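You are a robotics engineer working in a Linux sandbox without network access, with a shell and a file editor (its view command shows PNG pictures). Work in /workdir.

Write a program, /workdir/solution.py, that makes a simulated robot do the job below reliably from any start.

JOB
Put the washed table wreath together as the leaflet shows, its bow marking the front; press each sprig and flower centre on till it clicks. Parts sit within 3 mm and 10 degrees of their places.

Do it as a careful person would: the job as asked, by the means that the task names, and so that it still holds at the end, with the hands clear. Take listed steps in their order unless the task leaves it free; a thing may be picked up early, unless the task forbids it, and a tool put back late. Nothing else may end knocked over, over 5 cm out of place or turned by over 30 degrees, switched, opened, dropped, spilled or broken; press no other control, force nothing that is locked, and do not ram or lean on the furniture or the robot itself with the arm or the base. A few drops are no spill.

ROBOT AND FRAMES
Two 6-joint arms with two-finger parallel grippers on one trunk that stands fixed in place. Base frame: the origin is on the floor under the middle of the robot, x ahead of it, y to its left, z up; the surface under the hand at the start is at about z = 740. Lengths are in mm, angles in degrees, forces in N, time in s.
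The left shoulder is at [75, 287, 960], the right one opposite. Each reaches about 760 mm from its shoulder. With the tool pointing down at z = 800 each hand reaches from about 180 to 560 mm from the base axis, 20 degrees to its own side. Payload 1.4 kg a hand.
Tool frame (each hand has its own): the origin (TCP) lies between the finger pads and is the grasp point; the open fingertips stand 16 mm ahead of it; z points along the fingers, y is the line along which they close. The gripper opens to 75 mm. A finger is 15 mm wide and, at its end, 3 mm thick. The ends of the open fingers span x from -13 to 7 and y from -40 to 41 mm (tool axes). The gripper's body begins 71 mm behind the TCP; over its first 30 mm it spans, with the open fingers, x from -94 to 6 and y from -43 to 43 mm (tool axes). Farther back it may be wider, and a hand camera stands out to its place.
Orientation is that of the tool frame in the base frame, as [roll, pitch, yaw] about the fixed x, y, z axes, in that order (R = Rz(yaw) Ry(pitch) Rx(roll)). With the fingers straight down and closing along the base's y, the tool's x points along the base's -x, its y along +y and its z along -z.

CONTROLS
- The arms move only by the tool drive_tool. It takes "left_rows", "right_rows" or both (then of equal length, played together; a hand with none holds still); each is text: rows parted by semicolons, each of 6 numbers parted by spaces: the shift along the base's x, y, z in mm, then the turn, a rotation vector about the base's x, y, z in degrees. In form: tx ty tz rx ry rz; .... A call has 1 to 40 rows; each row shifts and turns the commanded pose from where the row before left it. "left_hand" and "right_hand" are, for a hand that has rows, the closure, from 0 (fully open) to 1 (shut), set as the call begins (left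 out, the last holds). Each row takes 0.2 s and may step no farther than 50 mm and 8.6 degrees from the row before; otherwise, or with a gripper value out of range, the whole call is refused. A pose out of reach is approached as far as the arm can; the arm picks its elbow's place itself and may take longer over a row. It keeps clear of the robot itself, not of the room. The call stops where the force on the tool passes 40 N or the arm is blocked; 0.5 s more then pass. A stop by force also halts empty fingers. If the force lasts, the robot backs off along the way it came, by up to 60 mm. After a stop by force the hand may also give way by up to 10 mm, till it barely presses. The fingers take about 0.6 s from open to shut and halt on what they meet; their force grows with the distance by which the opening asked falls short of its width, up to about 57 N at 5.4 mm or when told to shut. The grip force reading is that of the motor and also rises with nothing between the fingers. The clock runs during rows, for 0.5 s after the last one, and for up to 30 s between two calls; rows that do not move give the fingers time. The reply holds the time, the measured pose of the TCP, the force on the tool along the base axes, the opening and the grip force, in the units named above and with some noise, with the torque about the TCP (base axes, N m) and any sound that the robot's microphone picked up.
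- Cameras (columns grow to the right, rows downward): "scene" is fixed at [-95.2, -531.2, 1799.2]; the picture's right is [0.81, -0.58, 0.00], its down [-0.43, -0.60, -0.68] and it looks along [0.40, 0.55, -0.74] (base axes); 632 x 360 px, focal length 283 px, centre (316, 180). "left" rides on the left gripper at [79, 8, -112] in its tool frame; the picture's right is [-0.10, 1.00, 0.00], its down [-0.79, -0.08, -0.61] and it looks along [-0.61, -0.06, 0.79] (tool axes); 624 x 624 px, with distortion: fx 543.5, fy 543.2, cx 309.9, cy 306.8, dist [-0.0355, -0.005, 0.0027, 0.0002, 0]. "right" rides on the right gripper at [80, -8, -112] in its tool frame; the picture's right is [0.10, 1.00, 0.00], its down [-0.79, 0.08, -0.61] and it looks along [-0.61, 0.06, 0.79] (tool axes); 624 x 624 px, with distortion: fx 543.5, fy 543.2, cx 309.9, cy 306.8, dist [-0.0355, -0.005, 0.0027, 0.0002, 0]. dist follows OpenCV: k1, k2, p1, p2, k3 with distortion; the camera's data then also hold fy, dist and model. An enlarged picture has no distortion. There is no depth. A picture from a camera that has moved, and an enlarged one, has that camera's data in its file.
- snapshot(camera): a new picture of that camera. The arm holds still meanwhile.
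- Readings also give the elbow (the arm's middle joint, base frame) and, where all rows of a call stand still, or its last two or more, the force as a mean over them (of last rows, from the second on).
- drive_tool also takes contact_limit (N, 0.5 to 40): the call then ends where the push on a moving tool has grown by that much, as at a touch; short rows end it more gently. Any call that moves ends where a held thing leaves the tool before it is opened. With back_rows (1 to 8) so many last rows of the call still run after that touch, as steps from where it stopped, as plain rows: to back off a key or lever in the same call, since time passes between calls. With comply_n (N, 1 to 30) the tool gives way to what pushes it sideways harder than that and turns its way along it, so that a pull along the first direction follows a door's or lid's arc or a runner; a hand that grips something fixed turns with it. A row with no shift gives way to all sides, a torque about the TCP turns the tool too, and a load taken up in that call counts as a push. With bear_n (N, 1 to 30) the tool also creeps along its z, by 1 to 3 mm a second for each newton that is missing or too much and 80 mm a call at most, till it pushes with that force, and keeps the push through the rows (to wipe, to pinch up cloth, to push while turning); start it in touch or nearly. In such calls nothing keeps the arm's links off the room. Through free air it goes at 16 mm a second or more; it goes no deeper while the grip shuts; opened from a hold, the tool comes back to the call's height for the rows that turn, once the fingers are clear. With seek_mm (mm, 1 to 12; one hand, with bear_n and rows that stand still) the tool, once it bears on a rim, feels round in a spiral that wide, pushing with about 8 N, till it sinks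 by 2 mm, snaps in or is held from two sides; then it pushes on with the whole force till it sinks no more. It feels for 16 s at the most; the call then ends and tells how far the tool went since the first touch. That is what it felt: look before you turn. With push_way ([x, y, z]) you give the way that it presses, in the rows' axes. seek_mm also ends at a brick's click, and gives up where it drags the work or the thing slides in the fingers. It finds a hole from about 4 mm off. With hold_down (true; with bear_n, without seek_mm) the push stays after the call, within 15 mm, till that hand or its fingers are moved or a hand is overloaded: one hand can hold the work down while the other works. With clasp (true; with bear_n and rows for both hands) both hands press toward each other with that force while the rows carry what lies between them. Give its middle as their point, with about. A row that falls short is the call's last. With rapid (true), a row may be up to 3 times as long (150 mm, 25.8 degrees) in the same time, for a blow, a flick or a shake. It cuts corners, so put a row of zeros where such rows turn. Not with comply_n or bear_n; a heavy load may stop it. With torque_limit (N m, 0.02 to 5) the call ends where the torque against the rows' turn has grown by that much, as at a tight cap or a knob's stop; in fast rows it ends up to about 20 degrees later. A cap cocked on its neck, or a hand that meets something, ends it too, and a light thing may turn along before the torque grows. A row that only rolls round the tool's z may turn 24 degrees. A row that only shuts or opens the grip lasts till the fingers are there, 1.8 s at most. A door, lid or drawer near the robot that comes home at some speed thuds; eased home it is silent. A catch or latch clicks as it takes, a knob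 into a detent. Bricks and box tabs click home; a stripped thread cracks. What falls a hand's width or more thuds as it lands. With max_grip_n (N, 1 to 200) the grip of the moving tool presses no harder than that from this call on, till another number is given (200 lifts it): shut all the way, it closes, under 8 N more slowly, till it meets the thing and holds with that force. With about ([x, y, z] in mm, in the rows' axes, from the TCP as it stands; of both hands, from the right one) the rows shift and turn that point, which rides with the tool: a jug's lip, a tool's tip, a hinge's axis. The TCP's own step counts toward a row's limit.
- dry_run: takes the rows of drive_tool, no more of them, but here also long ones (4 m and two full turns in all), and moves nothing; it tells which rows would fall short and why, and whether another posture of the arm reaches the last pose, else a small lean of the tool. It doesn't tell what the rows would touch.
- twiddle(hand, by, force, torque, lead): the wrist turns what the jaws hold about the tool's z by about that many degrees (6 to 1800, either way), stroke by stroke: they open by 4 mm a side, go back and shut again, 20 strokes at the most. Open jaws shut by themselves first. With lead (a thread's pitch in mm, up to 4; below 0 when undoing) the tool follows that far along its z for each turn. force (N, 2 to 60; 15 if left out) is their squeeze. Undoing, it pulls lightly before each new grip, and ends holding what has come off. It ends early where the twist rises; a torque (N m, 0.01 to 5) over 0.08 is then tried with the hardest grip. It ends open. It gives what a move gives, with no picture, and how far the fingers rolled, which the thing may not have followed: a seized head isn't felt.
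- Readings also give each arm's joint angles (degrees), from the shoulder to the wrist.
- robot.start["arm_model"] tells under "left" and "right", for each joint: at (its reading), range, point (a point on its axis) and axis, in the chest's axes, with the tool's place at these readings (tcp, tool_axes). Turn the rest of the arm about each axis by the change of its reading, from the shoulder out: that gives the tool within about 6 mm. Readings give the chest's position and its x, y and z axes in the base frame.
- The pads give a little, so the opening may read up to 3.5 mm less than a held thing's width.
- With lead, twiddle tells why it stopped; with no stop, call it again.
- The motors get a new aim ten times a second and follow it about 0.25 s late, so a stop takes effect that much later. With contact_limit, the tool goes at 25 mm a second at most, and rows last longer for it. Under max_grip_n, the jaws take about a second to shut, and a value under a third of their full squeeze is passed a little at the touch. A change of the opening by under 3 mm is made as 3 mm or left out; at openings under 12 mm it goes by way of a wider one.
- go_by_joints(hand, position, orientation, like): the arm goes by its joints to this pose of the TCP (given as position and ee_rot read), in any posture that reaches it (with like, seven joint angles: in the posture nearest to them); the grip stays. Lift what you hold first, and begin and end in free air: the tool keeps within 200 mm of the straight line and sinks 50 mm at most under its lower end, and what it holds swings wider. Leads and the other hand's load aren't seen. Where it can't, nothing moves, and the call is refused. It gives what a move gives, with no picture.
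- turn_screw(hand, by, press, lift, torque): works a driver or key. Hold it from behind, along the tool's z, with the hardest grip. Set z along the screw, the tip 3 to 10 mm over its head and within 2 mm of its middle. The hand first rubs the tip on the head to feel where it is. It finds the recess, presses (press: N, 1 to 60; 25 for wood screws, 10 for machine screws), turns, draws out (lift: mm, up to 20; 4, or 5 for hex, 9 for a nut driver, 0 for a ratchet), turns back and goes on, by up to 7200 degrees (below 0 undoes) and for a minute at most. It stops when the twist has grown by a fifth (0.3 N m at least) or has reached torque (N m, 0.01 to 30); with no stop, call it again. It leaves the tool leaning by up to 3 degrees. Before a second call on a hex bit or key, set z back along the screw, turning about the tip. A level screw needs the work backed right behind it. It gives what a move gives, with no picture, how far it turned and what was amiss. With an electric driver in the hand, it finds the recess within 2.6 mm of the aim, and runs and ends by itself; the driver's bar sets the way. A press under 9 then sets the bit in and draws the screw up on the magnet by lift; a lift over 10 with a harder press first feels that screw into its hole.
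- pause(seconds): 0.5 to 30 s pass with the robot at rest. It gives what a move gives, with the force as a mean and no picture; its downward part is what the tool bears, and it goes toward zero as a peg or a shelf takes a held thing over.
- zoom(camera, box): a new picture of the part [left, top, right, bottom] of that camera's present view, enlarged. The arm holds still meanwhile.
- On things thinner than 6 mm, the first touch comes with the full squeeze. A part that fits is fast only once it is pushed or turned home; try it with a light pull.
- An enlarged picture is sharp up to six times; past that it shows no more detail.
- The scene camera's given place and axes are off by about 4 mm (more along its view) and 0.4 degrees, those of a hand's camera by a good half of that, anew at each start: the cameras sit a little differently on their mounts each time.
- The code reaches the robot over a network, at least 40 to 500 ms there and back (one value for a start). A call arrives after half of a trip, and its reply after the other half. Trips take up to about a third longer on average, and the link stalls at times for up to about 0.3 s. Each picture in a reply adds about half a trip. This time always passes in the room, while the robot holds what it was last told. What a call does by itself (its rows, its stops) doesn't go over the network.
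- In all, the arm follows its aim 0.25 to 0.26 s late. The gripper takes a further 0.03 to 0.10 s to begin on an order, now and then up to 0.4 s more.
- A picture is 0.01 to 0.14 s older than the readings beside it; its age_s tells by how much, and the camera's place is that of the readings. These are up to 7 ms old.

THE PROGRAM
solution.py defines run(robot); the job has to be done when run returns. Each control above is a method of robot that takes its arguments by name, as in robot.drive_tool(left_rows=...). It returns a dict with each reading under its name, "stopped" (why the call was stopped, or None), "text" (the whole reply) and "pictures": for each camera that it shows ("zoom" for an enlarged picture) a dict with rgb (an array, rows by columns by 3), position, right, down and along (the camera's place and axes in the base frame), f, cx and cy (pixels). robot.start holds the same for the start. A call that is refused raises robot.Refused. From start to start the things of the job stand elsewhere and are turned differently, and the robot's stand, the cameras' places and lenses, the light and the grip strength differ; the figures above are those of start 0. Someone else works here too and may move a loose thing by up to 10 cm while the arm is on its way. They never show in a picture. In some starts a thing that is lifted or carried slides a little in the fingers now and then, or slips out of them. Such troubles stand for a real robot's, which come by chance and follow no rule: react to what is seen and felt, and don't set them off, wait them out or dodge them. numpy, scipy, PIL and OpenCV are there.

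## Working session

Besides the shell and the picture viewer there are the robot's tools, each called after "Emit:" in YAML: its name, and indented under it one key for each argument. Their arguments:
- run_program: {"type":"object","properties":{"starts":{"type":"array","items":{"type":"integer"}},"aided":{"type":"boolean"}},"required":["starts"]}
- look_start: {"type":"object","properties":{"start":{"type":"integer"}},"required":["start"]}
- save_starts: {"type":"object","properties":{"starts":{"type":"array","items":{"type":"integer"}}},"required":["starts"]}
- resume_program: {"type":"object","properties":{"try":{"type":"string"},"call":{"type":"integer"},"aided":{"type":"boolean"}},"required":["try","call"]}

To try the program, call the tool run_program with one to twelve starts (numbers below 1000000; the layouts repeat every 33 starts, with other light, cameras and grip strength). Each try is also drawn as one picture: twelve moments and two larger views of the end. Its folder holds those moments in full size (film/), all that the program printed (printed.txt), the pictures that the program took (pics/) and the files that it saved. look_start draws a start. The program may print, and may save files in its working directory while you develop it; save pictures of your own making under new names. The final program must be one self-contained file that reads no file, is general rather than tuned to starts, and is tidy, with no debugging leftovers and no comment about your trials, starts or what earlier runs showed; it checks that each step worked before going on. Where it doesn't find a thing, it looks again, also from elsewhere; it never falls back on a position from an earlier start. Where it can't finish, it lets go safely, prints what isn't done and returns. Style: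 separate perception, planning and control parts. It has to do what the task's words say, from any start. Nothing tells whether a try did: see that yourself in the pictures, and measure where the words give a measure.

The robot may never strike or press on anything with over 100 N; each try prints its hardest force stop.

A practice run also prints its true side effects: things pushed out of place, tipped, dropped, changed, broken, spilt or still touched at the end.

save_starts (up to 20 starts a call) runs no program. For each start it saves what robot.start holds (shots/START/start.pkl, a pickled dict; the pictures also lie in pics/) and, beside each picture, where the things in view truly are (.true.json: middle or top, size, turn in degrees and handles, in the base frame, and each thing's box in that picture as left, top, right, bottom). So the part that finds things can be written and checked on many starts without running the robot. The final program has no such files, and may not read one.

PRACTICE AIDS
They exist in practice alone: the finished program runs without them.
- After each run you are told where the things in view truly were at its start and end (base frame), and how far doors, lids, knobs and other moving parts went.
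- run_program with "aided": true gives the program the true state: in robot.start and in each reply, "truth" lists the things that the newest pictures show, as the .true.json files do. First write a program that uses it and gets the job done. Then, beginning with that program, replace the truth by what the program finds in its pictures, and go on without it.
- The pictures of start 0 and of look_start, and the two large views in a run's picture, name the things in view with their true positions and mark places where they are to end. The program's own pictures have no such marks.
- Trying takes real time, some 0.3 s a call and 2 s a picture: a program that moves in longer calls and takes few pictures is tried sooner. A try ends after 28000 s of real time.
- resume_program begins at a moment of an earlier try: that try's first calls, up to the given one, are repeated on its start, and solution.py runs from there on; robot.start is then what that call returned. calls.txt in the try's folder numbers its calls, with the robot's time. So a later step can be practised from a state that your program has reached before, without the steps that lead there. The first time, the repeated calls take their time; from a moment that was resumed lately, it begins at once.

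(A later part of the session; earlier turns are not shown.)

```bash
cd /workdir && cat src/50_routes.py src/70_control.py
```

```text
# ======================================================================================
# PLANNING: routes through free air, and places to look from
# ======================================================================================

class NoWay(Exception):
    """A step can't be planned, or didn't go as planned."""


class Dropped(NoWay):
    """A part has left the fingers."""

    def __init__(self, part):
        super().__init__(f"a {part.kind} part slipped out of the fingers")
        self.part = part


class Moved(NoWay):
    """A part isn't where it was last seen."""

    def __init__(self, part):
        super().__init__(f"a {part.kind} part is no longer where it was seen")
        self.part = part


TRAVEL_GAP = 14.0
ORIENTATIONS = tool_down(*grid(np.arange(0, 360, 15), np.arange(-30, 76, 12.5), np.arange(-30, 31, 15)))


def gaps_at(arm, joints, solids, width=None, limit=25.0):
    """How far the arm stays from the solids in each of these postures."""
    centres, radii = arm.balls(joints, arm.width if width is None else width, loaded=True)
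    return np.minimum(clearance(centres, radii, solids, limit), arm.own_gap(joints) + TRAVEL_GAP)


def joint_line(first, second, step=2.0):
    count = int(np.ceil(np.abs(second - first).max() / step)) + 1
    return first + (second - first) * np.linspace(0, 1, count + 1)[1:, None]


def travel(first, second):
    """A measure for the length of a move between postures."""
    return norm((second - first) * [1, 1, 0.8, 0.6, 0.5, 0.4])


def lifted(arm, joints):
    """Postures above this one, some of them drawn in toward the shoulder."""
    tool = arm.tool_at(joints)
    up, back = grid((35, 70, 110, 160), (0, 40, 90))
    higher = arm.solve(shifted(tool, up[:, None] * Z - back[:, None] * unit((tool[:3, 3] - arm.kinematics.base) * [1, 1, 0])))
    return list(higher[arm.margin(higher) > 2]) + [joints + [0, -step, 0, 0, 0, 0] for step in (8, 18)]


def plan_route(arm, goal, solids):
    """Postures to pass on the way to the goal: straight if that is free, else over the top; None if all is blocked."""
    gap = min(TRAVEL_GAP, gaps_at(arm, np.array([arm.joints, goal]), solids).min() - 1.0)
    known = {}

    def free(first, second):
        key = (first.tobytes(), second.tobytes())
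        if key not in known:
            known[key] = gaps_at(arm, joint_line(first, second), solids, limit=TRAVEL_GAP).min() >= gap
        return known[key]

    if free(arm.joints, goal):
        return [goal]
    home, outs, ins = arm.home, lifted(arm, arm.joints), lifted(arm, goal)
    routes = [[via] for via in outs + ins + [home]] + [[a, b] for a in outs + [home] for b in ins + [home]]
    routes += [[a, home, b] for a in outs for b in ins]
    routes = [[arm.joints] + route + [goal] for route in routes]
    for route in sorted(routes, key=lambda r: sum(map(travel, r, r[1:])) + 5 * len(r)):
        if all(map(free, route, route[1:])):
            return route[1:]
    return None


def viewpoints(arm, target, distances, solids, rows=(-130,), gap=TRAVEL_GAP + 4):
    """Free postures whose camera has the target at these distances and picture rows; also the cameras."""
    distance, row = grid(distances, rows)
    sights = unit(np.c_[0 * row, row, np.full(len(row), 543.0)]) * distance[:, None]
    spots = apply(arm.mount, sights)
    tools = pose(target - np.einsum("oij,sj->osi", ORIENTATIONS, spots), ORIENTATIONS[:, None]).reshape(-1, 4, 4)
    joints = arm.solve(tools)
    joints = joints[arm.margin(joints) > 4]
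    joints = joints[gaps_at(arm, joints, solids, limit=gap + 1) > gap]
    return joints, arm.tool_at(joints) @ arm.mount


def elevation(cameras, target):
    return 90 - angle_between(cameras[..., :3, 3] - target, Z)


def in_short_order(start, postures):
    """The postures in an order that needs little travel."""
    left, ordered = list(postures), []
    while left:
        start = left.pop(int(np.argmin([travel(start, joints) for joints in left])))
        ordered.append(start)
    return ordered


def varied_views(arm, ring, solids, count):
    """Postures that see the ring and differ from each other as much as they can."""
    middle = apply(ring, RING_TOP * Z)
    joints, cameras = viewpoints(arm, middle, (250, 310, 380), solids, rows=(-110,), gap=28)
    joints = joints[(elevation(cameras, middle) > 33) & (arm.margin(joints) > 9) & (np.abs(joints[:, 4] - 90) < 42)]
    chosen = [joints[norm(joints - joints.mean(0)).argmin()]]
    while len(chosen) < count:
        chosen.append(joints[np.min([norm((joints - c) * [1.5, 1, 1, 1, 1, 0.6]) for c in chosen], 0).argmax()])
    return chosen


def seen_by(cameras, points, open_fingers=True):
    """For each hand camera and each point, whether it shows the point beside or between the fingers."""
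    local = apply(inverse(cameras), points)
    across, down = np.abs(local[..., 0] / local[..., 2]), local[..., 1] / local[..., 2]
    return (local[..., 2] > 0) & (down > -0.5) & (((across < 0.5) & (down < -0.2)) | (open_fingers & (across < 0.17) & (down < 0.25)))


def close_views(arm, part, over, solids):
    """Postures near the one over a part that see it from above, and from half-way up and another side."""
    joints, cameras = viewpoints(arm, part.middle, (200, 260), solids, rows=(-120,))
    if not len(joints):
        return []
    rise, way = elevation(cameras, part.middle), travel(joints, over) / 2
    change = angle_between(cameras[:, :3, 3] - part.middle, apply(arm.tool_at(over), arm.mount[:3, 3]) - part.middle)
    return [joints[np.argmin(way + np.abs(rise - 48) - np.minimum(change, 45))], joints[np.argmin(way - rise)]]


def covering_views(arm, cells, solids, most, distances=(270, 350, 440)):
    """Postures from which the cells are all seen steeply, if they can be, and twice."""
    aims = cells[np.linspace(0, len(cells) - 1, min(len(cells), 14)).astype(int)]
    joints, cameras = map(np.concatenate, zip(*[viewpoints(arm, aim, distances, solids, rows=(-190,)) for aim in aims]))
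    sight = cameras[:, None, :3, 3] - cells
    worth = seen_by(cameras, cells, not arm.held) * np.clip(unit(sight)[..., 2] - 0.45, 0, 0.45) * np.clip(380 / norm(sight), 0, 1)
    worth *= (1 - np.abs(joints[:, 4] - 90) / 250 - np.abs(joints[:, 5]) / 900)[:, None]
    lacking, chosen = np.ones(len(cells)), []
    while len(chosen) < most:
        best = int((worth @ lacking**2).argmax())
        if chosen and worth[best] @ lacking**2 < 0.004 * len(cells):
            break
        chosen.append(joints[best])
        lacking *= 1 - 1.6 * worth[best]
        worth[norm(cameras[:, :3, 3] - cameras[best, :3, 3]) < 50] = 0
    return in_short_order(arm.joints, chosen)


def side_views(helper, holder, target, solids, world, count):
    """Postures from which the helper sees the lower end of what the holder holds, from differing sides."""
    mouth, radius, is_sprig = holder.held.frame[:3, 3], holder.held.shape[0][2], holder.held.family == "sprig"
    joints, cameras = viewpoints(helper, (mouth + target) / 2, (190, 260, 340), solids, rows=(-150,))
    low = np.abs(elevation(cameras, mouth) - 25) < 23
    joints, eyes, rise = joints[low], cameras[low, :3, 3], elevation(cameras[low], mouth)
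    if not len(joints):
        return []
    blinds = [solid for part in world.fitted for solid in part.solids()]
    greens = [solid for part in world.fitted + world.loose if is_sprig and part.kind == "leaf" for solid in part.solids(8.0)]

    def sight_gap(point, start):
        lines = point + unit(eyes - point)[:, None] * np.arange(start, 150, 5.0)[:, None]
        return np.minimum(clearance(lines, 0.0, blinds, 6.0), ball_gap(lines, np.zeros(lines.shape[1]), *holder.balls(holder.joints, holder.width)))
    behind = mouth + unit(mouth - eyes)[:, None] * np.arange(0, 500, 12.0)[:, None]
    costs = (strain(helper, joints) + norm(eyes - mouth) / 120 + ((rise - 17) / (10 if is_sprig else 18))**2 + travel(helper.joints, joints) / 80
             + np.clip(4 - sight_gap(mouth, radius + 3), 0, 6) * 2 + np.clip(3 - sight_gap(target, 8), 0, 3)
             + np.clip(4 - clearance(behind, 0.0, greens, 6.0), 0, 8) / 3)
    sides, chosen = [bearing(holder.tool[:3, 0] if abs(holder.tool[2, 0]) < 0.9 else holder.tool[:3, 2])], []
    for _ in range(count):
        alike = np.cos(np.radians(bearing(eyes - mouth) - sides[-1]))**2
        best = (costs + 6 * alike).argmin()
        if chosen and (alike[best] > 0.7 or costs[best] > 14):
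            break
        chosen.append(joints[best])
        sides.append(bearing(eyes[best] - mouth))
    return chosen


def run_up(arm, tool, pivot, rise):
    """Gives postures for heights over a pose. On the way down the tool turns a little about the pivot,
    so that every joint keeps moving."""
    def postures(heights, turns):
        return arm.solve(pose(pivot + heights[:, None] * Z, from_rotvec(turns * heights[:, None] / rise)) @ pose(-pivot) @ tool)
    turns = np.stack(grid(*[np.linspace(-0.32, 0.32, 7) * rise] * 3), 1)
    starts = postures(np.full(len(turns), rise), turns)
    moves = np.abs(starts - arm.solve(tool))
    worth = np.minimum(moves / (rise / 8), 1).min(1) - 0.2 * moves.max(1) / rise - 0.1 * norm(turns) / rise
    best = turns[np.where(arm.margin(starts) > 0.5, worth, -9).argmax()]
    return lambda *heights: postures(np.linspace(*heights), best)


# ======================================================================================
# CONTROL: all calls to the robot
# ======================================================================================

class Servo:
    """The command that one arm has been given. Each joint trails it by its friction, so it is led by that much."""

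    DRAG = np.array([0.4, 0.7, 0.45, 0.25, 0.35, 0.35])
    PLAY = np.array([0.15, 0, 0, 0, 0, 0])

    def __init__(self, arm):
        self.arm = arm
        self.restart()

    def restart(self):
        self.goal, self.lead = self.arm.joints.copy(), np.zeros(6)
        self.aim = self.arm.kinematics.forward(self.goal + self.arm.play)

    def resume(self, aims):
        """After a touch, the command lies on the rows' line, as far along as the tool got."""
        way = np.concatenate([between(first, second, 12) for first, second in zip(aims, aims[1:])])
        self.goal = self.arm.joints.copy()
        self.aim = way[norm(way[:, :3, 3] - self.arm.kinematics.forward(self.goal)[:3, 3]).argmin()]

    def row(self, joints):
        self.lead = np.clip(self.lead + 3 * (joints - self.goal), -self.DRAG, self.DRAG)
        self.arm.play = np.clip(self.arm.play + joints - self.goal, -self.PLAY, self.PLAY)
        self.goal = joints
        wanted = self.arm.kinematics.forward(joints + self.lead)
        step = np.round(np.r_[wanted[:3, 3] - self.aim[:3, 3], to_rotvec(wanted[:3, :3] @ self.aim[:3, :3].T)], 1)
        self.aim = pose(self.aim[:3, 3] + step[:3], from_rotvec(step[3:]) @ self.aim[:3, :3])
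        return " ".join(f"{value:.1f}" for value in step), self.aim

    @property
    def error(self):
        """How far the tool is from where it is wanted: in millimetres, a degree counting as five."""
        wanted, tool = self.arm.tool_at(self.goal), self.arm.tool
        return max(norm(wanted[:3, 3] - tool[:3, 3]), 5 * norm(to_rotvec(wanted[:3, :3] @ tool[:3, :3].T)))

    def learn(self, gain):
        """The arm has come to rest in free air: the command is taken to be off by a share of what the arm is."""
        self.aim = self.arm.kinematics.forward(self.goal + self.lead + gain * (self.arm.joints - self.goal))


class Driver:
    def __init__(self, robot, arms, world):
        self.robot, self.arms, self.world = robot, arms, world
        self.servos = {arm: Servo(arm) for arm in arms}
        self.lens = {arm: View(robot.start["pictures"][arm.hand]) for arm in arms}
        self.clicked = False

    def other(self, arm):
        return self.arms[1 - self.arms.index(arm)]

    def obstacles(self, arm, without=None):
        return self.world.solids(without) + self.other(arm).solids()

    def drive(self, arm, rows, opening=None, **options):
        if opening is not None:
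            options[arm.hand + "_hand"] = float(np.clip(1 - opening / WIDE_OPEN, 0, 1))
        reply = self.robot.drive_tool(**{arm.hand + "_rows": ";".join(rows)}, **options)
        for sound in re.findall("snap|pop", str(reply.get("heard", ""))):
            self.clicked = sound == "snap"
        for each in self.arms:
            each.take_in(reply)
        return reply

    def follow(self, arm, path, opening=None, **options):
        """Drive through the postures, one for each row. Tells whether the arm got through."""
        servo, through = self.servos[arm], True
        for first in range(0, len(path), 40):
            before = servo.aim
            rows, aims = zip(*[servo.row(joints) for joints in path[first:first + 40]])
            try:
                reply = self.drive(arm, rows, opening, **options)
            except self.robot.Refused as refusal:
                servo.resume((before, before))
                raise NoWay(f"a move was refused: {refusal}") from refusal
            if reply["stopped"] or "out of reach" in reply["text"]:
                servo.resume((before,) + aims) if "on the row's line" in reply["text"] else servo.restart()
                through = False
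                break
        for each in self.arms:
            if each.held and not each.held.fills(each.width + 2):
                raise Dropped(each.release())
        return through

    def glide(self, arm, stations, pace=1.0):
        """Postures for a smooth run through the stations, starting and ending slowly."""
        fine = [self.servos[arm].goal[None]]
        for station in stations:
            fine.append(joint_line(fine[-1][-1], station, 1.0))
        fine = np.vstack(fine)
        tools = arm.tool_at(fine)
        shift = norm(np.diff(tools[:, :3, 3], axis=0))
        swing = norm(to_rotvec(tools[1:, :3, :3] @ np.swapaxes(tools[:-1, :3, :3], 1, 2)))
        effort = np.r_[0, np.cumsum(np.max([shift / 34, swing / 6.2, np.abs(np.diff(fine, axis=0)).max(1) / 6.5], 0) / pace)]
        steps = np.ones(int(np.ceil(effort[-1])) + 3)
        steps[:2], steps[-2:] = steps[:2] * (0.35, 0.7), steps[-2:] * (0.6, 0.25)
        marks = np.cumsum(steps) / steps.sum() * effort[-1]
        return np.stack([np.interp(marks, effort, column) for column in fine.T], -1)

    def try_to_go(self, arm, goal, within=40.0, room=TRAVEL_GAP - 1):
        """Move through free air to a posture, if the other arm leaves room for it; tells whether the tool got within so many mm."""
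        clear = gaps_at(arm, goal[None], self.other(arm).solids())[0] > room
        route = plan_route(arm, goal, self.obstacles(arm)) if clear else None
        if not route or not self.follow(arm, np.vstack([self.glide(arm, route, 0.75 if arm.held else 1.0), goal])):
            return False
        servo = self.servos[arm]
        servo.learn(np.clip(servo.error / 16, 0.3, 0.9))
        return servo.error < within

    def go(self, arm, goal, room=TRAVEL_GAP - 1):
        """Move to a posture; the other arm makes way if it has to and is empty."""
        other = self.other(arm)
        outward = np.array([-1.0, 0, 0, 0, 0, 0]) * other.kinematics.signs * np.sign(-other.kinematics.base[1])
        for swing in (0, 30, 50, 50):
            if self.try_to_go(arm, goal, 16.0, room):
                return
            if not other.held and travel(arm.joints, goal) > 6 and travel(other.joints, other.home + swing * outward) > 4:
                self.try_to_go(other, other.home + swing * outward)
        raise NoWay(f"the {arm.hand} arm didn't get where it was sent")

    def go_home(self, arm):
        if travel(arm.joints, arm.home) > 4:
            self.go(arm, arm.home)

    def line(self, arm, tool, step=8.0, **options):
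        """Move the tool straight to a pose. Tells whether it got through."""
        start = arm.tool_at(self.servos[arm].goal)
        swing = norm(to_rotvec(tool[:3, :3] @ start[:3, :3].T))
        path = arm.solve(between(start, tool, int(np.ceil(max(norm(tool[:3, 3] - start[:3, 3]) / step, swing / 3, 1)))))
        reachable = np.cumprod(arm.margin(path) > 0).sum()
        return bool(reachable) and self.follow(arm, path[:reachable], **options) and reachable == len(path)

    def approach(self, arm, tool, step=6.0):
        """Move straight to a pose, but stop at anything that is in the way."""
        return self.line(arm, tool, step, contact_limit=24)

    def shift(self, arm, step, pace=8.0):
        return self.line(arm, shifted(arm.tool_at(self.servos[arm].goal), step), pace)

    def land(self, arm, ramp):
        """Back up to the start of a ramp of postures and come down it, so that no joint sticks.
        Tells whether nothing was in the way."""
        servo = self.servos[arm]
        free = self.follow(arm, np.vstack([(servo.goal + ramp[0]) / 2, ramp[0], ramp])) and servo.error < 14.0
        if free:
            servo.learn(0.6)
        return free

    def bear_down(self, arm, posture, point, force):
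        """From a posture, push straight down at a point with this force. Tells whether the arm got through."""
        lean = force * arm.yielding(posture, point)
        loaded = posture + lean * min(1.0, 12.5 / max(np.abs(lean).max(), 1.0))
        limits = arm.kinematics.limits + np.array([3, -3])
        return self.follow(arm, joint_line(self.servos[arm].goal, np.clip(loaded, *limits.T), 1.5))

    def grip(self, arm, opening):
        self.drive(arm, ["0 0 0 0 0 0"], opening)

    def look(self, arm, target=None, span=0.0):
        """A picture from the hand's camera; with a target, enlarged to show that many millimetres around it."""
        if target is None:
            reply = self.robot.snapshot(camera=arm.hand)
        else:
            lens = self.lens[arm]
            lens.pose = arm.tool @ arm.mount
            half = np.clip(span * lens.scale(target) / 2, 52, lens.size.min() / 2)
            middle = np.clip(lens.project(target), half, lens.size - half)
            reply = self.robot.zoom(camera=arm.hand, box=[int(value) for value in np.r_[middle - half, middle + half]])
        view = View(next(iter(reply["pictures"].values())))
        view.arm, view.joints = arm, arm.kinematics.inverse(view.stated @ inverse(arm.stated_mount)) - arm.play
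        view.pose = arm.tool_at(view.joints) @ arm.mount
        view.hidden = gripper_mask(view, arm.tool_at(view.joints), arm.width)
        return view
```

```bash
cd /workdir && cat src/80_job.py dev.py
```

```text
# ======================================================================================
# THE JOB
# ======================================================================================

class Job:
    def __init__(self, robot):
        self.arms = [Arm(robot.start, hand) for hand in HANDS]
        self.world = World()
        self.driver = Driver(robot, self.arms, self.world)
        self.shunned, self.pressed = [], Counter()

    # ---- getting to know the table

    def find_ring(self):
        """Look round with both hands till the ring shows, and fit its pegs."""
        for aim in ([440, 50, RING_TOP], [440, 200, RING_TOP], [440, -120, RING_TOP], [580, 50, RING_TOP], [320, 50, RING_TOP]):
            for arm in self.arms:
                target = np.array(aim, float)
                for _ in range(2):
                    joints, cameras = viewpoints(arm, target, (340, 400), self.driver.obstacles(arm), rows=(-110,), gap=40)
                    if not len(joints):
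                        break
                    self.driver.go(arm, joints[np.argmin(travel(joints, arm.home) - elevation(cameras, target))])
                    view = self.driver.look(arm)
                    middle, score = spot_ring(view, view.hidden)
                    fit = fit_ring(view, pose(middle), 30, np.arange(0, 90, 3)) if score > 0.4 else None
                    if fit:
                        self.driver.go_home(arm)
                        return pose(apply(fit[0], RING_TOP * Z) * [1, 1, 0], turn(Z, bearing(fit[0][:3, 0])))
                    if score < 0.3:
                        break
                    target = middle + RING_TOP * Z
                self.driver.go_home(arm)
        raise NoWay("the ring wasn't found")

    def pictures_from(self, arm, postures):
        """A picture from each of the postures that the arm can get to."""
        for joints in postures:
            if self.driver.try_to_go(arm, joints):
                yield self.driver.look(arm)

    def sight_ring(self, ring):
        """See the ring from many sides: that gives its place, its bow, and what is off in each arm.
        Gives None if the sightings don't agree."""
        sightings, votes, gap = [], np.zeros(4), np.inf
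        for arm in self.arms:
            whites = []
            for view in self.pictures_from(arm, in_short_order(arm.joints, varied_views(arm, ring, self.driver.obstacles(arm), 7))):
                fit = fit_ring(view, ring) or fit_ring(view, ring, 100, np.arange(-12, 13, 3))
                if fit:
                    sightings.append((arm, view.joints, inverse(view.pose) @ fit[0]))
                    votes += bow_votes(view, fit[0])
                    whites.append(plate_colour(view, fit[0]))
                    ring, gap = calibrate(self.arms, sightings, ring)
            self.driver.go_home(arm)
            if len(whites) < 4:
                return None
            arm.white = np.median(whites, 0)
        return ring @ pose(rotation=turn(Z, 90 * votes.argmax())) if gap < 12 else None

    def measure_ring(self):
        world = self.world
        for _ in range(3):
            ring = self.find_ring()
            world.middle = ring[:3, 3]
            world.room = room_solids(world.middle, False)
            world.ring = self.sight_ring(ring)
            if world.ring is not None:
                return
        raise NoWay("the ring couldn't be measured")

    def look_over(self, arm, area, most):
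        cells = level_cells(area, 25.0, 755.0).reshape(-1, 3)
        self.driver.go_home(self.driver.other(arm))
        return list(self.pictures_from(arm, covering_views(arm, cells, self.driver.obstacles(arm), most)))

    def survey(self):
        """Look over the table on both sides of the ring: the trays, the parts, and what else stands there."""
        world, (x, y, _) = self.world, self.world.middle
        sides = ((y + 130, y + 580), (y - 580, y - 130))
        views = [self.look_over(arm, ((x - 190, x + 290), (low + 15, high - 30)), 8) for arm, (low, high) in zip(self.arms, sides)]
        trays = {hand: find_tray(Evidence(own), ((x - 200, x + 400), side)) for hand, own, side in zip(HANDS, views, sides)}
        world.trays = [tray for tray in trays.values() if tray is not None]
        world.tray_pegs = [peg for hand, tray in trays.items() if tray is not None for peg in apply(tray, TRAY_PEGS[hand])]
        evidence, area = Evidence(views[0] + views[1]), ((x - 200, x + 400), (y - 580, y + 580))
        world.loose = []
        world.loose = find_parts(evidence.without_ring(world), world.wanted(), area, world)
        world.bare, world.clutter = find_clutter(evidence, area, world)
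        world.room, world.surveyed = room_solids(world.middle, True), True

    def search_near(self, spot):
        """Find the parts round a spot anew."""
        world, area = self.world, ((spot[0] - 150, spot[0] + 150), (spot[1] - 150, spot[1] + 150))
        arm = min(self.arms, key=lambda each: norm(each.kinematics.base - spot))
        evidence = Evidence(self.look_over(arm, area, 4))
        world.loose = [part for part in world.loose if np.abs(part.middle - spot)[:2].max() > 140]
        wanted = world.wanted() - Counter(part.kind for part in world.loose)
        world.loose += find_parts(evidence.without_ring(world).without(world.loose), wanted, area, world)

    def find_ring_again(self):
        """The ring is no longer where it was: look for it round that place."""
        x, y = self.world.ring[:2, 3]
        arm = min(self.arms, key=lambda each: (bool(each.held), norm(each.kinematics.base[:2] - [x, y])))
        ring = find_wreath(Evidence(self.look_over(arm, ((x - 130, x + 130), (y - 130, y + 130)), 4)), self.world)
        if ring is None:
            raise NoWay("the ring wasn't found again")
        self.world.ring = ring
        self.world.clutter = [column for column in self.world.clutter if norm((column.low - ring[:3, 3])[:2] + 10) > PLATE_RADIUS + 10]

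    def confirm(self, arm, seat):
        """Look whether the seat's part is on it; tells whether all is as it was thought to be."""
        if not looks_empty([self.driver.look(arm)], seat, self.world):
            return True
        self.driver.grip(arm, WIDE_OPEN)
        self.find_ring_again()
        spot = Part(seat.kind, seat.frame(self.world.ring))
        views = list(self.pictures_from(arm, close_views(arm, spot, arm.joints, self.driver.obstacles(arm))))
        if looks_empty(views, seat, self.world):
            seat.filled = seat.clicked = False
            raise Dropped(spot)
        return False

    # ---- handling one part

    def close_look(self, errand):
        """Look at the part from above and from just over it; tells whether it still lies as was planned for."""
        arm, part, driver = errand.pick.arm, errand.part, self.driver
        over = arm.solve(shifted(part.frame @ errand.pick.hold.tools(errand.pick.spin), RISE * Z))
        views = []
        for joints in close_views(arm, part, over, self.world.solids())[part.family != "sprig":] + [over]:
            driver.go(arm, joints)
            views.append(driver.look(arm))
        part.views = part.views + views[:-2]
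        frame, worth = refit(views[-2:], part, self.world, self.world.loose, 9.0)
        if worth < 0.5:
            raise Moved(part)
        before, part.frame = copy(part), frame
        part.views = views[-2:] + (part.views if norm(part.middle - before.middle) < 22 else [])
        return norm(part.middle - before.middle) < 8 and angle_between(part.axis, before.axis) < 20

    def pick_up(self, errand):
        arm, part, driver = errand.pick.arm, errand.part, self.driver
        grips = find_grips(arm, part.frame, [errand.pick.hold], self.world, RISE, part)
        if not grips:
            return False
        grip = grips[0]
        tool = part.frame @ grip.hold.tools(grip.spin)
        if np.abs(arm.solve(shifted(tool, RISE * Z)) - arm.joints).max() > 12:
            driver.go(arm, arm.solve(shifted(tool, RISE * Z)))
        driver.line(arm, shifted(tool, (RISE - 8) * Z), opening=grip.opening)
        if driver.approach(arm, shifted(tool, 8 * Z)) and driver.land(arm, run_up(arm, tool, tool[:3, 3], 8.0)(8, 0, 6)):
            driver.grip(arm, 0)
            if part.fills(arm.width, grip.hold.width):
                self.world.loose.remove(part)
                arm.grasp(part, grip.hold)
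                driver.shift(arm, RISE * Z)
                return True
        part.views = []
        self.withdraw(arm, grip.opening, RISE * Z)
        return False

    def withdraw(self, arm, opening, step):
        """Open the fingers a little, move them away, and open them fully."""
        self.driver.grip(arm, opening)
        self.driver.shift(arm, step)
        self.driver.grip(arm, WIDE_OPEN)

    def check_in_hand(self, arm, views, exactly):
        """Measure how the part sits in the fingers; tells whether that is about as was thought."""
        in_hand, worth = locate_held(views, arm, self.world)
        ends = np.array([0 * Z, arm.held.length * Z])
        steady = norm(apply(in_hand, ends) - apply(arm.in_hand, ends)).max() < 9
        if worth > 0.3 and (exactly or not steady):
            arm.place_in_hand(in_hand)
        return steady or worth <= 0.3

    def hand_over(self, meeting):
        giver, taker, hold, driver = meeting.giver, meeting.taker, meeting.hold, self.driver
        back, part = pose(-BACK_OFF * Z), giver.held
        driver.go(giver, meeting.joints)
        driver.go(taker, taker.solve(part.frame @ hold.tools(meeting.spin) @ back), room=0.0)
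        self.check_in_hand(giver, [driver.look(arm) for arm in self.arms], False)
        tool = part.frame @ hold.tools(meeting.spin)
        driver.line(taker, tool @ back, opening=hold.width + 18)
        if driver.approach(taker, tool):
            driver.grip(taker, 0)
            if part.fills(taker.width, hold.width) and giver.held:
                taker.grasp(giver.release(), hold)
        leaver = taker if giver.held else giver
        self.withdraw(leaver, hold.width + 16 if giver.held else giver.hold.width + 16, -BACK_OFF * leaver.tool[:3, 2])
        if giver.held:
            raise NoWay("a part couldn't be passed to the other hand")

    def set_down(self, arm, frame, grip):
        driver, tool = self.driver, frame @ grip.hold.tools(grip.spin)
        driver.go(arm, arm.solve(shifted(tool, RISE * Z)))
        driver.approach(arm, shifted(tool, -1.5 * Z), 5.0)
        self.world.loose.append(Part(arm.release().kind, frame))
        self.withdraw(arm, grip.opening, RISE * Z)

    def let_go(self, arm):
        """Open the fingers just over a spare spot, whatever they hold and however they hold it."""
        spots = np.array(spare_spots(self.world, [arm], 12)).reshape(-1, 1, 3)
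        joints = arm.solve(pose(spots + (RISE + 60) * Z, tool_down(*grid(np.arange(-90, 91, 30), (0, 20))))).reshape(-1, 6)
        joints = joints[arm.margin(joints) > 3]
        try:
            if len(joints):
                self.driver.go(arm, joints[np.argmin(strain(arm, joints) - gaps_at(arm, joints, self.world.solids()))])
                self.driver.approach(arm, shifted(arm.tool, -(RISE + 25) * Z))
        finally:
            arm.release()
            self.withdraw(arm, WIDE_OPEN, RISE * Z)

    def free_hands(self):
        """Raise the hands, set down what they hold, and open them."""
        for arm in self.arms:
            if arm.tool[2, 3] < 870:
                self.driver.shift(arm, min(RISE, 880 - arm.tool[2, 3]) * Z)
        for arm in self.arms:
            if arm.held:
                with suppress(NoWay):
                    self.set_down(arm, *plan_setting_down(arm, self.world))
            if arm.held or 4 < arm.width < WIDE_OPEN - 8:
                self.let_go(arm)
            elif arm.width <= 4:
                self.driver.grip(arm, WIDE_OPEN)

    def put_grip(self, arm, seat):
        grips = seat_grips(arm, seat, self.world, [ActualHold(arm)])
        if not grips:
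            raise NoWay(f"the {arm.held.kind} part can't be fitted as it is held")
        return grips[0]

    def take_aim(self, arm, seat, grip):
        """Hold the part over its seat and measure both; tells whether both were about where they should be."""
        driver, helper, world = self.driver, self.driver.other(arm), self.world
        tool = seat.frame(world.ring) @ grip.hold.tools(grip.spin)
        driver.go(arm, arm.solve(shifted(tool, (seat.depth + HOVER) * Z)))
        views, target = [driver.look(arm)], apply(seat.frame(world.ring), seat.depth * Z)
        for joints in side_views(helper, arm, target, driver.obstacles(helper) + arm.solids(arm.solve(tool)), world, 2):
            if driver.try_to_go(helper, joints):
                views.append(driver.look(helper, (target + arm.held.frame[:3, 3]) / 2, 200))
        ring, share = locate_ring(views, world, arm)
        if share < 0.27:
            self.find_ring_again()
            return False
        level = pose(rotation=turn(Z, bearing(ring[:3, 0])))
        world.ring = shifted(level, (apply(ring, seat.spot + seat.depth * Z) - apply(level, seat.spot)) * [1, 1, 0])
        return self.check_in_hand(arm, views, True)

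    def engage(self, arm, seat, tool):
        """Lower the part onto its seat, trying spots round the aim; tells whether it slid all the way on."""
        driver, search, inset = self.driver, Search(1.3, 1.5), 5.0
        entered = shifted(tool, (seat.depth - inset) * Z)
        mouth = apply(entered, arm.in_hand[:3, 3])

        def offset():
            return arm.held.frame[:3, 3] - mouth
        if not driver.approach(arm, shifted(entered, 14 * Z)):
            return False
        for _ in range(6):
            aim = search.best()
            ramp = run_up(arm, shifted(entered, aim), mouth + aim, 14.0)
            for _ in range(3):
                if not driver.land(arm, ramp(14, inset + 2, 6)):
                    return False
                if norm((offset() - aim)[:2]) < 0.9:
                    break
            search.missed(offset())
            driver.follow(arm, ramp(inset + 2, 0, 5)[1:])
            if offset()[2] < inset / 2:
                driver.line(arm, shifted(arm.tool, (inset - seat.depth - offset()[2]) * Z), 2.5)
                if offset()[2] < inset - seat.depth + 3:
                    return True
                driver.shift(arm, (seat.depth + 2) * Z, 4.0)
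        return False

    def fit_on(self, arm, seat):
        for _ in range(5):
            grip = self.put_grip(arm, seat)
            if self.take_aim(arm, seat, grip):
                self.driver.clicked = False
                if self.engage(arm, seat, seat.frame(self.world.ring) @ ActualHold(arm).tools(grip.spin)):
                    arm.release()
                    self.withdraw(arm, grip.opening, (seat.depth + HOVER) * Z)
                    seat.filled, seat.clicked = True, seat.clicks and self.driver.clicked
                    self.confirm(arm, seat)
                    return
                self.driver.shift(arm, (seat.spot[2] + seat.depth + HOVER - arm.held.frame[2, 3]) * Z)
        raise NoWay(f"a {seat.kind} part didn't go on")

    def press_home(self, seat):
        """Press on the part's top with the shut fingertips, harder and harder till it clicks."""
        driver, grips = self.driver, plan_presses(seat, self.arms, self.world)
        if not grips:
            raise NoWay(f"no way found to press a {seat.kind} part home")
        grip = grips[min(self.pressed[seat], len(grips) - 1)]
        self.pressed[seat] += 1
        arm, tool = grip.arm, seat.frame(self.world.ring) @ grip.hold.tools(grip.spin)
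        tip = np.insert(grip.hold.point, 1, 0)
        top = apply(tool, tip) - OVER_TOP * Z
        driver.grip(arm, 0)
        driver.go(arm, arm.solve(shifted(tool, PRESS_RISE * Z)))
        if not self.confirm(arm, seat):
            return
        driver.clicked, ramp = False, run_up(arm, tool, top, 12.0)
        if driver.approach(arm, shifted(tool, 12 * Z)) and driver.land(arm, ramp(12, 2, 6)):
            driver.follow(arm, ramp(2, -OVER_TOP, 4)[1:])
            posture = driver.servos[arm].goal
            driver.bear_down(arm, posture, top, 2)
            for force in (16, 21, 26, 30) if apply(arm.tool, tip)[2] > top[2] - 7 else ():
                if not driver.bear_down(arm, posture, top, force) or driver.clicked:
                    break
            driver.bear_down(arm, posture, top, 0)
        driver.line(arm, shifted(tool, PRESS_RISE * Z))
        driver.grip(arm, WIDE_OPEN)
        seat.clicked = driver.clicked

    def run_errand(self, errand):
        if not self.close_look(errand) or not self.pick_up(errand):
            return
        for meeting in errand.meetings:
            self.hand_over(meeting)
        arm = errand.put.arm
        if errand.seat:
            self.fit_on(arm, errand.seat)
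        else:
            grips = find_grips(arm, errand.spot, [ActualHold(arm)], self.world, RISE, slacks=(12,))
            self.set_down(arm, *((errand.spot, grips[0]) if grips else plan_setting_down(arm, self.world)))

    def advance(self, seats):
        """Do the next thing toward finishing these seats."""
        for seat in seats:
            if seat.filled:
                return self.press_home(seat)
        parts = [part for part in self.world.loose if any(seat.kind == part.kind for seat in seats)]
        if not parts:
            raise NoWay(f"a {seats[0].kind} part wasn't found")
        errand = plan_errand(parts, seats, self.arms, self.world, self.shunned)
        self.shunned.append((errand.part, errand.pick.arm.hand, errand.pick.hold))
        self.run_errand(errand)

    def take_stock(self, trouble):
        """After a setback: empty the hands, and look again at what may have changed."""
        self.free_hands()
        if isinstance(trouble, Dropped):
            self.search_near(trouble.part.middle)
        if isinstance(trouble, Moved) or Counter(part.kind for part in self.world.loose) != self.world.wanted():
            self.survey()

    def work(self):
        for arm in self.arms:
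            self.driver.go_home(arm)
        self.measure_ring()
        self.survey()
        trouble = None
        for step in self.world.steps:
            for _ in range(4 * len(step) + 12):
                seats = [seat for seat in step if not seat.done]
                try:
                    if trouble:
                        self.take_stock(trouble)
                        trouble = None
                    if seats:
                        self.advance(seats)
                except NoWay as setback:
                    trouble = setback
            if not all(seat.done for seat in step):
                raise trouble or NoWay("it took too many tries")

    def finish(self):
        """Leave both hands empty and clear, and tell what isn't done."""
        with suppress(NoWay):
            self.free_hands()
        for arm in self.arms:
            with suppress(NoWay):
                self.driver.go_home(arm)
        lacking = Counter((seat.kind, seat.filled) for step in self.world.steps for seat in step if not seat.done)
        for (kind, filled), count in lacking.items():
            print(f"Not done: {count} x {NAMES[kind]} not {'pressed home' if filled else 'fitted'}.")


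def run(robot):
    job = Job(robot)
    try:
        job.work()
    except NoWay as trouble:
        print(f"Stopped: {trouble}.")
    finally:
        job.finish()


# ---- development hooks (not part of the final program)
import pickle, time, traceback
np.set_printoptions(precision=1, suppress=True, linewidth=200)
DEV = dict(views=[], calls=[], notes=[])
def note(*a):
    line = ' '.join(str(x) for x in a); DEV['notes'].append(line); open('notes.txt', 'a').write(line + '\n')
class Spy:
    def __init__(s, robot): s.robot = robot; s.start = robot.start; s.Refused = robot.Refused; s.n = 0; s.truth = robot.start.get('truth'); DEV['spy'] = s
    def __getattr__(s, name):
        def call(**kw):
            r = getattr(s.robot, name)(**kw); s.n += 1; s.last = r; DEV['time'] = r.get('time_s', DEV.get('time', 0))
            if r.get('truth'): s.truth = r['truth']
            ex = {k: v for k, v in r.items() if k not in ('stopped', 'text', 'time_s', 'truth', 'pictures', 'stops so far', 'head pan, tilt') and not k.startswith(('left_', 'right_', 'chest')) and 'joints allow' not in k}
            if name == 'drive_tool' and (ex or r['stopped']) and ex != {'heard': 'snap'}: note('      ! call', s.n, [f.name for f in traceback.extract_stack()[-7:-2] if f.name not in ('w', 'follow', 'drive')], str(ex or r['stopped'])[:330])
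            DEV['calls'].append((s.n, name, {k: v for k, v in r.items() if k not in ('pictures', 'truth', 'text')}))
            return r
        return call
_look = Driver.look
def look(self, arm, *a, **k):
    v = _look(self, arm, *a, **k)
    pic = dict(next(iter(self.robot.last['pictures'].values()))); pic['rgb'] = cv2.imencode('.png', np.ascontiguousarray(pic['rgb']))[1]
    who = [f.name for f in traceback.extract_stack()[:-1] if f.name not in ('w', 'pictures_from', '<listcomp>', 'look_over')][-1]
    DEV['views'].append(dict(n=self.robot.n, who=who, hand=arm.hand, pic=pic, pose=v.pose, joints=v.joints, truth=self.robot.last.get('truth'), seat=DEV.get('seat'),
        arms={x.hand: dict(tool=x.tool, joints=x.joints, width=x.width, held=x.held and x.held.kind, in_hand=x.in_hand, hold=x.hold and (x.hold.width, x.hold.height, x.hold.pitch, x.hold.point, x.hold.cost, x.hold.lean)) for x in self.arms}, ring=self.world.ring,
        loose=[(p.kind, p.frame) for p in self.world.loose], filled=[[s.filled for s in st] for st in self.world.steps]))
    return v
Driver.look = look
def hs(h): return f"h{h.height:.0f}p{h.pitch}a{h.point[1]:.0f}" + (f"L{h.lean}" if h.lean else "")
def wrap(cls, name, before=None, after=None):
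    f = getattr(cls, name) if cls else globals()[name]
    def w(*a, **k):
        b = before(*a, **k) if before else None
        try: r = f(*a, **k)
        except NoWay as e:
            if not getattr(e, 'told', 0): note('   XX', DEV['spy'].n, name, type(e).__name__, e); e.told = 1
            raise
        if after: after(r, b, *a, **k)
        return r
    setattr(cls, name, w) if cls else globals().__setitem__(name, w)
def true_near(p):
    T = [t for t in (DEV['spy'].truth or []) if 'size' in t]
    if not T: return ''
    t = min(T, key=lambda t: norm(t['centre'] - p.middle)); return f"est-true {p.middle - t['centre'] - DEV.get('off', 0)} tilt {t['tilt']}"
def after_ring(r, b, job):
    T = [t for t in (DEV['spy'].truth or []) if t['name'] == 'wreath ring']
    if T: DEV['off'] = np.r_[job.world.ring[:2, 3] - T[0]['centre'][:2], 0]
    note('ring', job.world.ring[:2, 3], round(bearing(job.world.ring[:3, 0]), 1), 'off', DEV.get('off'))
wrap(Job, 'measure_ring', after=after_ring)
wrap(Job, 'survey', after=lambda r, b, job, *a: note('survey', DEV['spy'].n, dict(Counter(p.kind for p in job.world.loose)), 'trays', len(job.world.trays), 'room', len(job.world.clutter)))
wrap(None, 'plan_errand', after=lambda e, b, *a, **k: note('ERRAND', DEV['spy'].n, f"t{DEV['time']:.0f}", e.part.kind, e.part.middle, 'up' if e.part.upright else 'ly', e.pick.arm.hand[0], hs(e.pick.hold), f"c{e.pick.cost:.0f} o{e.pick.opening}", [hs(m.hold) for m in e.meetings], e.put.arm.hand[0], f"c{e.put.cost:.0f}", 'STAGE' if e.seat is None else ''))
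wrap(Job, 'close_look', before=lambda job, e: e.part.middle, after=lambda r, b, job, e: note('   look', r, e.part.middle - b, true_near(e.part)))
wrap(Job, 'pick_up', after=lambda r, b, job, e: note('   pick', DEV['spy'].n, r, 'w', e.pick.arm.width, r and (e.pick.arm.in_hand[:3, 3] - inverse(e.pick.hold.tools(0.))[:3, 3])))
wrap(Job, 'hand_over', after=lambda r, b, job, m: note('   handed', DEV['spy'].n, 'w', m.taker.width, m.taker.in_hand[:3, 3] - inverse(m.hold.tools(0.))[:3, 3]))
wrap(None, 'locate_held', after=lambda r, b, *a: DEV.update(worth=r[1]))
wrap(Job, 'check_in_hand', before=lambda job, arm, *v: (arm.in_hand, true_near(arm.held)), after=lambda r, b, job, arm, *v: note('   inhand', DEV['spy'].n, round(DEV['worth'], 2), r, b[1], '->', true_near(arm.held), arm.in_hand[:3, 3] - b[0][:3, 3], round(angle_between(arm.in_hand[:3, 2], b[0][:3, 2]), 1)))
def before_aim(job, arm, seat, g): DEV['seat'] = [(i, st.index(seat)) for i, st in enumerate(job.world.steps) if seat in st][0]; return seat.frame(job.world.ring)[:3, 3]
wrap(None, 'locate_ring', after=lambda r, b, v, *a: DEV.update(share=(len(v), round(float(r[1]), 2))))
wrap(Job, 'take_aim', before=before_aim, after=lambda r, b, job, arm, seat, g: note('   aim', DEV['spy'].n, r, DEV['seat'], DEV['share'], 'dseat', seat.frame(job.world.ring)[:2, 3] - b[:2]))
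wrap(Job, 'find_ring_again', before=lambda job: job.world.ring, after=lambda r, b, job: note('REFIND', DEV['spy'].n, (job.world.ring - b)[:2, 3], round(bearing(job.world.ring[:3, 0]) - bearing(b[:3, 0]), 1)))
wrap(Job, 'free_hands')
def guard(job, seats):
    if sum('XX' in n for n in DEV['notes']) > 12 or DEV['time'] > 3000 or max(job.pressed.values(), default=0) > 4: raise SystemError('dev guard')
wrap(Job, 'advance', before=guard)
wrap(Job, 'confirm', after=lambda r, b, job, arm, seat: r or note('   XX confirm', DEV['spy'].n, seat.kind))
wrap(None, 'calibrate', after=lambda r, b, *a: DEV.update(gap=round(r[1], 1)))
wrap(Job, 'sight_ring', after=lambda r, b, *a: note('sight', r is not None, DEV.get('gap')))
wrap(Job, 'let_go', after=lambda r, b, job, arm: note('   XX let_go', DEV['spy'].n, arm.tool[:3, 3]))
wrap(Job, 'take_stock')
def track(job, arm, seat, *a): DEV['track'] = (seat.frame(job.world.ring)[:3, 3], [], arm)
def track_press(job, seat): DEV['track'] = (apply(seat.frame(job.world.ring), SHAPES[FAMILY[seat.kind]][-1][1] * Z), [], None)
_follow = Driver.follow
def follow(self, arm, *a, **k):
    r = _follow(self, arm, *a, **k); t = DEV.get('track'); DEV.setdefault('errs', []).append((self.robot.n, arm.hand, self.servos[arm].goal - arm.joints))
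    if t and (t[2] is None or t[2] is arm):
        at = (arm.held.frame[:3, 3] if arm.held else apply(arm.tool, [6, 0, 16])) - t[0]
        t[1].append(f"[{at[0]:.1f} {at[1]:.1f} {at[2]:.1f}]f{arm.force[2]:.0f}" + ('*' if 'snap' in str(self.robot.last.get('heard')) else '') + ('' if r else '!'))
    return r
Driver.follow = follow
wrap(Job, 'engage', before=track, after=lambda r, b, job, arm, seat, *a: note('   engage', DEV['spy'].n, r, *DEV.pop('track')[1][1:]))
wrap(None, 'plan_presses', after=lambda r, b, seat, *a: DEV.update(pg=r and (lambda g: f"{g.arm.hand[0]} p{g.hold.pitch} c{g.cost:.0f}")(r[min(DEV['job'].pressed[seat], len(r) - 1)])))
wrap(Job, 'press_home', before=track_press, after=lambda r, b, job, seat: note('   press', DEV['spy'].n, seat.clicked, seat.filled, DEV['pg'], *DEV.pop('track')[1][-7:-1]))
wrap(Job, 'run_errand')
wrap(Job, 'set_down', after=lambda r, b, job, arm, f, g: note('   set_down', DEV['spy'].n, f[:3, 3], f[:3, 2]))
wrap(Job, 'search_near', after=lambda r, b, job, spot: note('search', DEV['spy'].n, spot, dict(Counter(p.kind for p in job.world.loose)), 'missing', dict(job.world.wanted() - Counter(p.kind for p in job.world.loose))))
_init = Job.__init__
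def init(self, robot): _init(self, robot); DEV['job'] = self
Job.__init__ = init
_run = run
def run(robot):
    t, w0 = time.process_time(), time.time()
    try: _run(Spy(robot))
    except Exception: note(traceback.format_exc()[-600:]); print('EXC', traceback.format_exc()[-120:])
    finally:
        job = DEV.pop('job'); st = dict(robot.start); spy = DEV.pop('spy'); DEV.pop('track', 0)
        DEV.update(start=st, cal={a.hand: a.errors for a in job.arms}, white={a.hand: a.white for a in job.arms}, ring=job.world.ring)
        pickle.dump(DEV, open('log.pkl', 'wb')); print('cpu', round(time.process_time() - t), 'wall', round(time.time() - w0), 'views', len(DEV['views']), 'calls', spy.n, [sum(s.done for s in st) for st in job.world.steps])
```

```bash
cd /workdir && sed -n 1,200p runs/020_start69/notes.txt | cut -c1-200 | awk 'NR>=28' | head -50; cat /tmp/vs.py; python3 /tmp/vs.py 020_start69 230 252 400
```

```text
   aim 182 True (1, 2) (1, 0.45) dseat [ 1.9 -1.6]
   engage 188 True [-1.3 -1.0 14.7]f1 [1.1 -0.9 14.4]f1 [0.8 -0.2 14.7]f1 [0.5 1.4 6.1]f1 [0.3 2.9 2.6]f3
      ! call 203 ['press_home', 'bear_down'] {'stopped in row 2 (left hand)': 'the arm was blocked (hand on something outside); the commanded pose is now the measured one'}
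   press 206 False True l p26 c16 [2.5 -0.6 3.1]f4 [4.9 -0.5 0.2]f14 [3.1 0.3 -0.7]f22 [-0.8 0.9 -7.3]f24 [11.1 -3.1 3.0]f4! [2.8 -0.5 4.3]f2
      ! call 216 ['press_home', 'bear_down'] {'stopped in row 3 (left hand)': 'the arm was blocked (hand on something outside); the commanded pose is now the measured one'}
   press 219 False True l p35 c17 [0.1 -0.5 8.5]f-0 [3.7 0.2 3.4]f-0 [4.1 0.9 2.5]f3 [2.6 2.7 -1.0]f16 [11.5 -1.4 3.3]f1! [3.0 1.3 0.4]f-1
   press 230 True True l p-10 c26 [-0.2 -8.6 25.8]f-2 [0.2 -10.4 9.4]f1 [2.4 -11.3 6.8]f1 [0.9 -10.9 6.2]f5 [1.3 -9.6 2.7]f19* [2.5 -12.1 6.0]f-1
ERRAND 230 t485 berry [716.5 450.5 756.4] ly l h49p-45a8 c4 o47 ['h22p-120a8', 'h49p15a8'] l c3 
   look True [6.  1.4 0. ] est-true [9.9 2.4 0.5] tilt 90
   pick 244 False w 74.8 False
ERRAND 244 t523 berry [722.5 451.8 756.5] ly l h36p-37a8L15 c6 o53 [] l c4 STAGE
   XX 250 close_look Moved a berry part is no longer where it was seen
survey 284 {'berry': 1, 'leaf': 4, 'purple': 2, 'pink': 2, 'centre': 4} trays 2 room 189
ERRAND 284 t607 leaf [631.  428.  760.2] ly l h49p120a8 c8 o41 [] l c2 STAGE
   look True [ 2.3 -0.2 -0.6] est-true [4.7 1.4 0.6] tilt 90
   pick 295 True w 30.4 [2.7 0.  1.6]
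   set_down 300 [337.3  -1.5 755.5] [1. 0. 0.]
ERRAND 300 t658 leaf [579.3 511.6 760.4] ly l h22p90a8 c1 o47 [] l c1 STAGE
   look True [3.7 1.4 0.4] est-true [5.3 2.6 1.7] tilt 90
   pick 311 True w 30.8 [0.6 0.  1.2]
   set_down 316 [337.3  48.5 755.5] [1. 0. 0.]
   XX 316 plan_errand NoWay no way found to bring a berry part to its place
   XX 317 plan_errand NoWay no way found to bring a berry part to its place
   XX 317 plan_errand NoWay no way found to bring a berry part to its place
   XX 317 plan_errand NoWay no way found to bring a berry part to its place
   XX 317 plan_errand NoWay no way found to bring a berry part to its place
   XX 317 plan_errand NoWay no way found to bring a berry part to its place
   XX 317 plan_errand NoWay no way found to bring a berry part to its place
   XX 317 plan_errand NoWay no way found to bring a berry part to its place
   XX 317 plan_errand NoWay no way found to bring a berry part to its place
   XX 317 plan_errand NoWay no way found to bring a berry part to its place
   XX 317 plan_errand NoWay no way found to bring a berry part to its place
   XX 317 plan_errand NoWay no way found to bring a berry part to its place
ne 2391, in run
    job.work()
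    ~~~~~~~~^^
  File "solution.py", line 2370, in work
    self.advance(seats)
    ~~~~~~~~~~~~^^^^^^^
  File "solution.py", line 2429, in w
    b = before(*a, **k) if before else None
        ~~~~~~^^^^^^^^^
  File "solution.py", line 2459, in guard
    if sum('XX' in n for n in DEV['notes']) > 12 or DEV['time'] > 3000 or max(job.pressed.values(), default=0) > 4: raise SystemError('dev guard')
                                                                                                                    ^^^^^^^^^^^^^^^^^^^^^^^^^^^^^^
SystemError: dev guard

import sys;sys.path.insert(0,'/workdir')
from fake import *
D=load(sys.argv[1]); a,b=int(sys.argv[2]),int(sys.argv[3]); w=int(sys.argv[4]) if len(sys.argv)>4 else 400
ims=[]
for e in D['views']:
    if a<=e['n']<=b:
        im=cv2.resize(view_of(D,e).rgb,(w,w),interpolation=cv2.INTER_AREA); im=np.clip(255*(im/255.)**0.75,0,255).astype(np.uint8); cv2.putText(im,f"{e['n']} {e['hand']} {e['who']}",(4,14),0,0.45,(255,0,0)); ims.append(im)
tile(ims,min(len(ims),1240//w),w)
```

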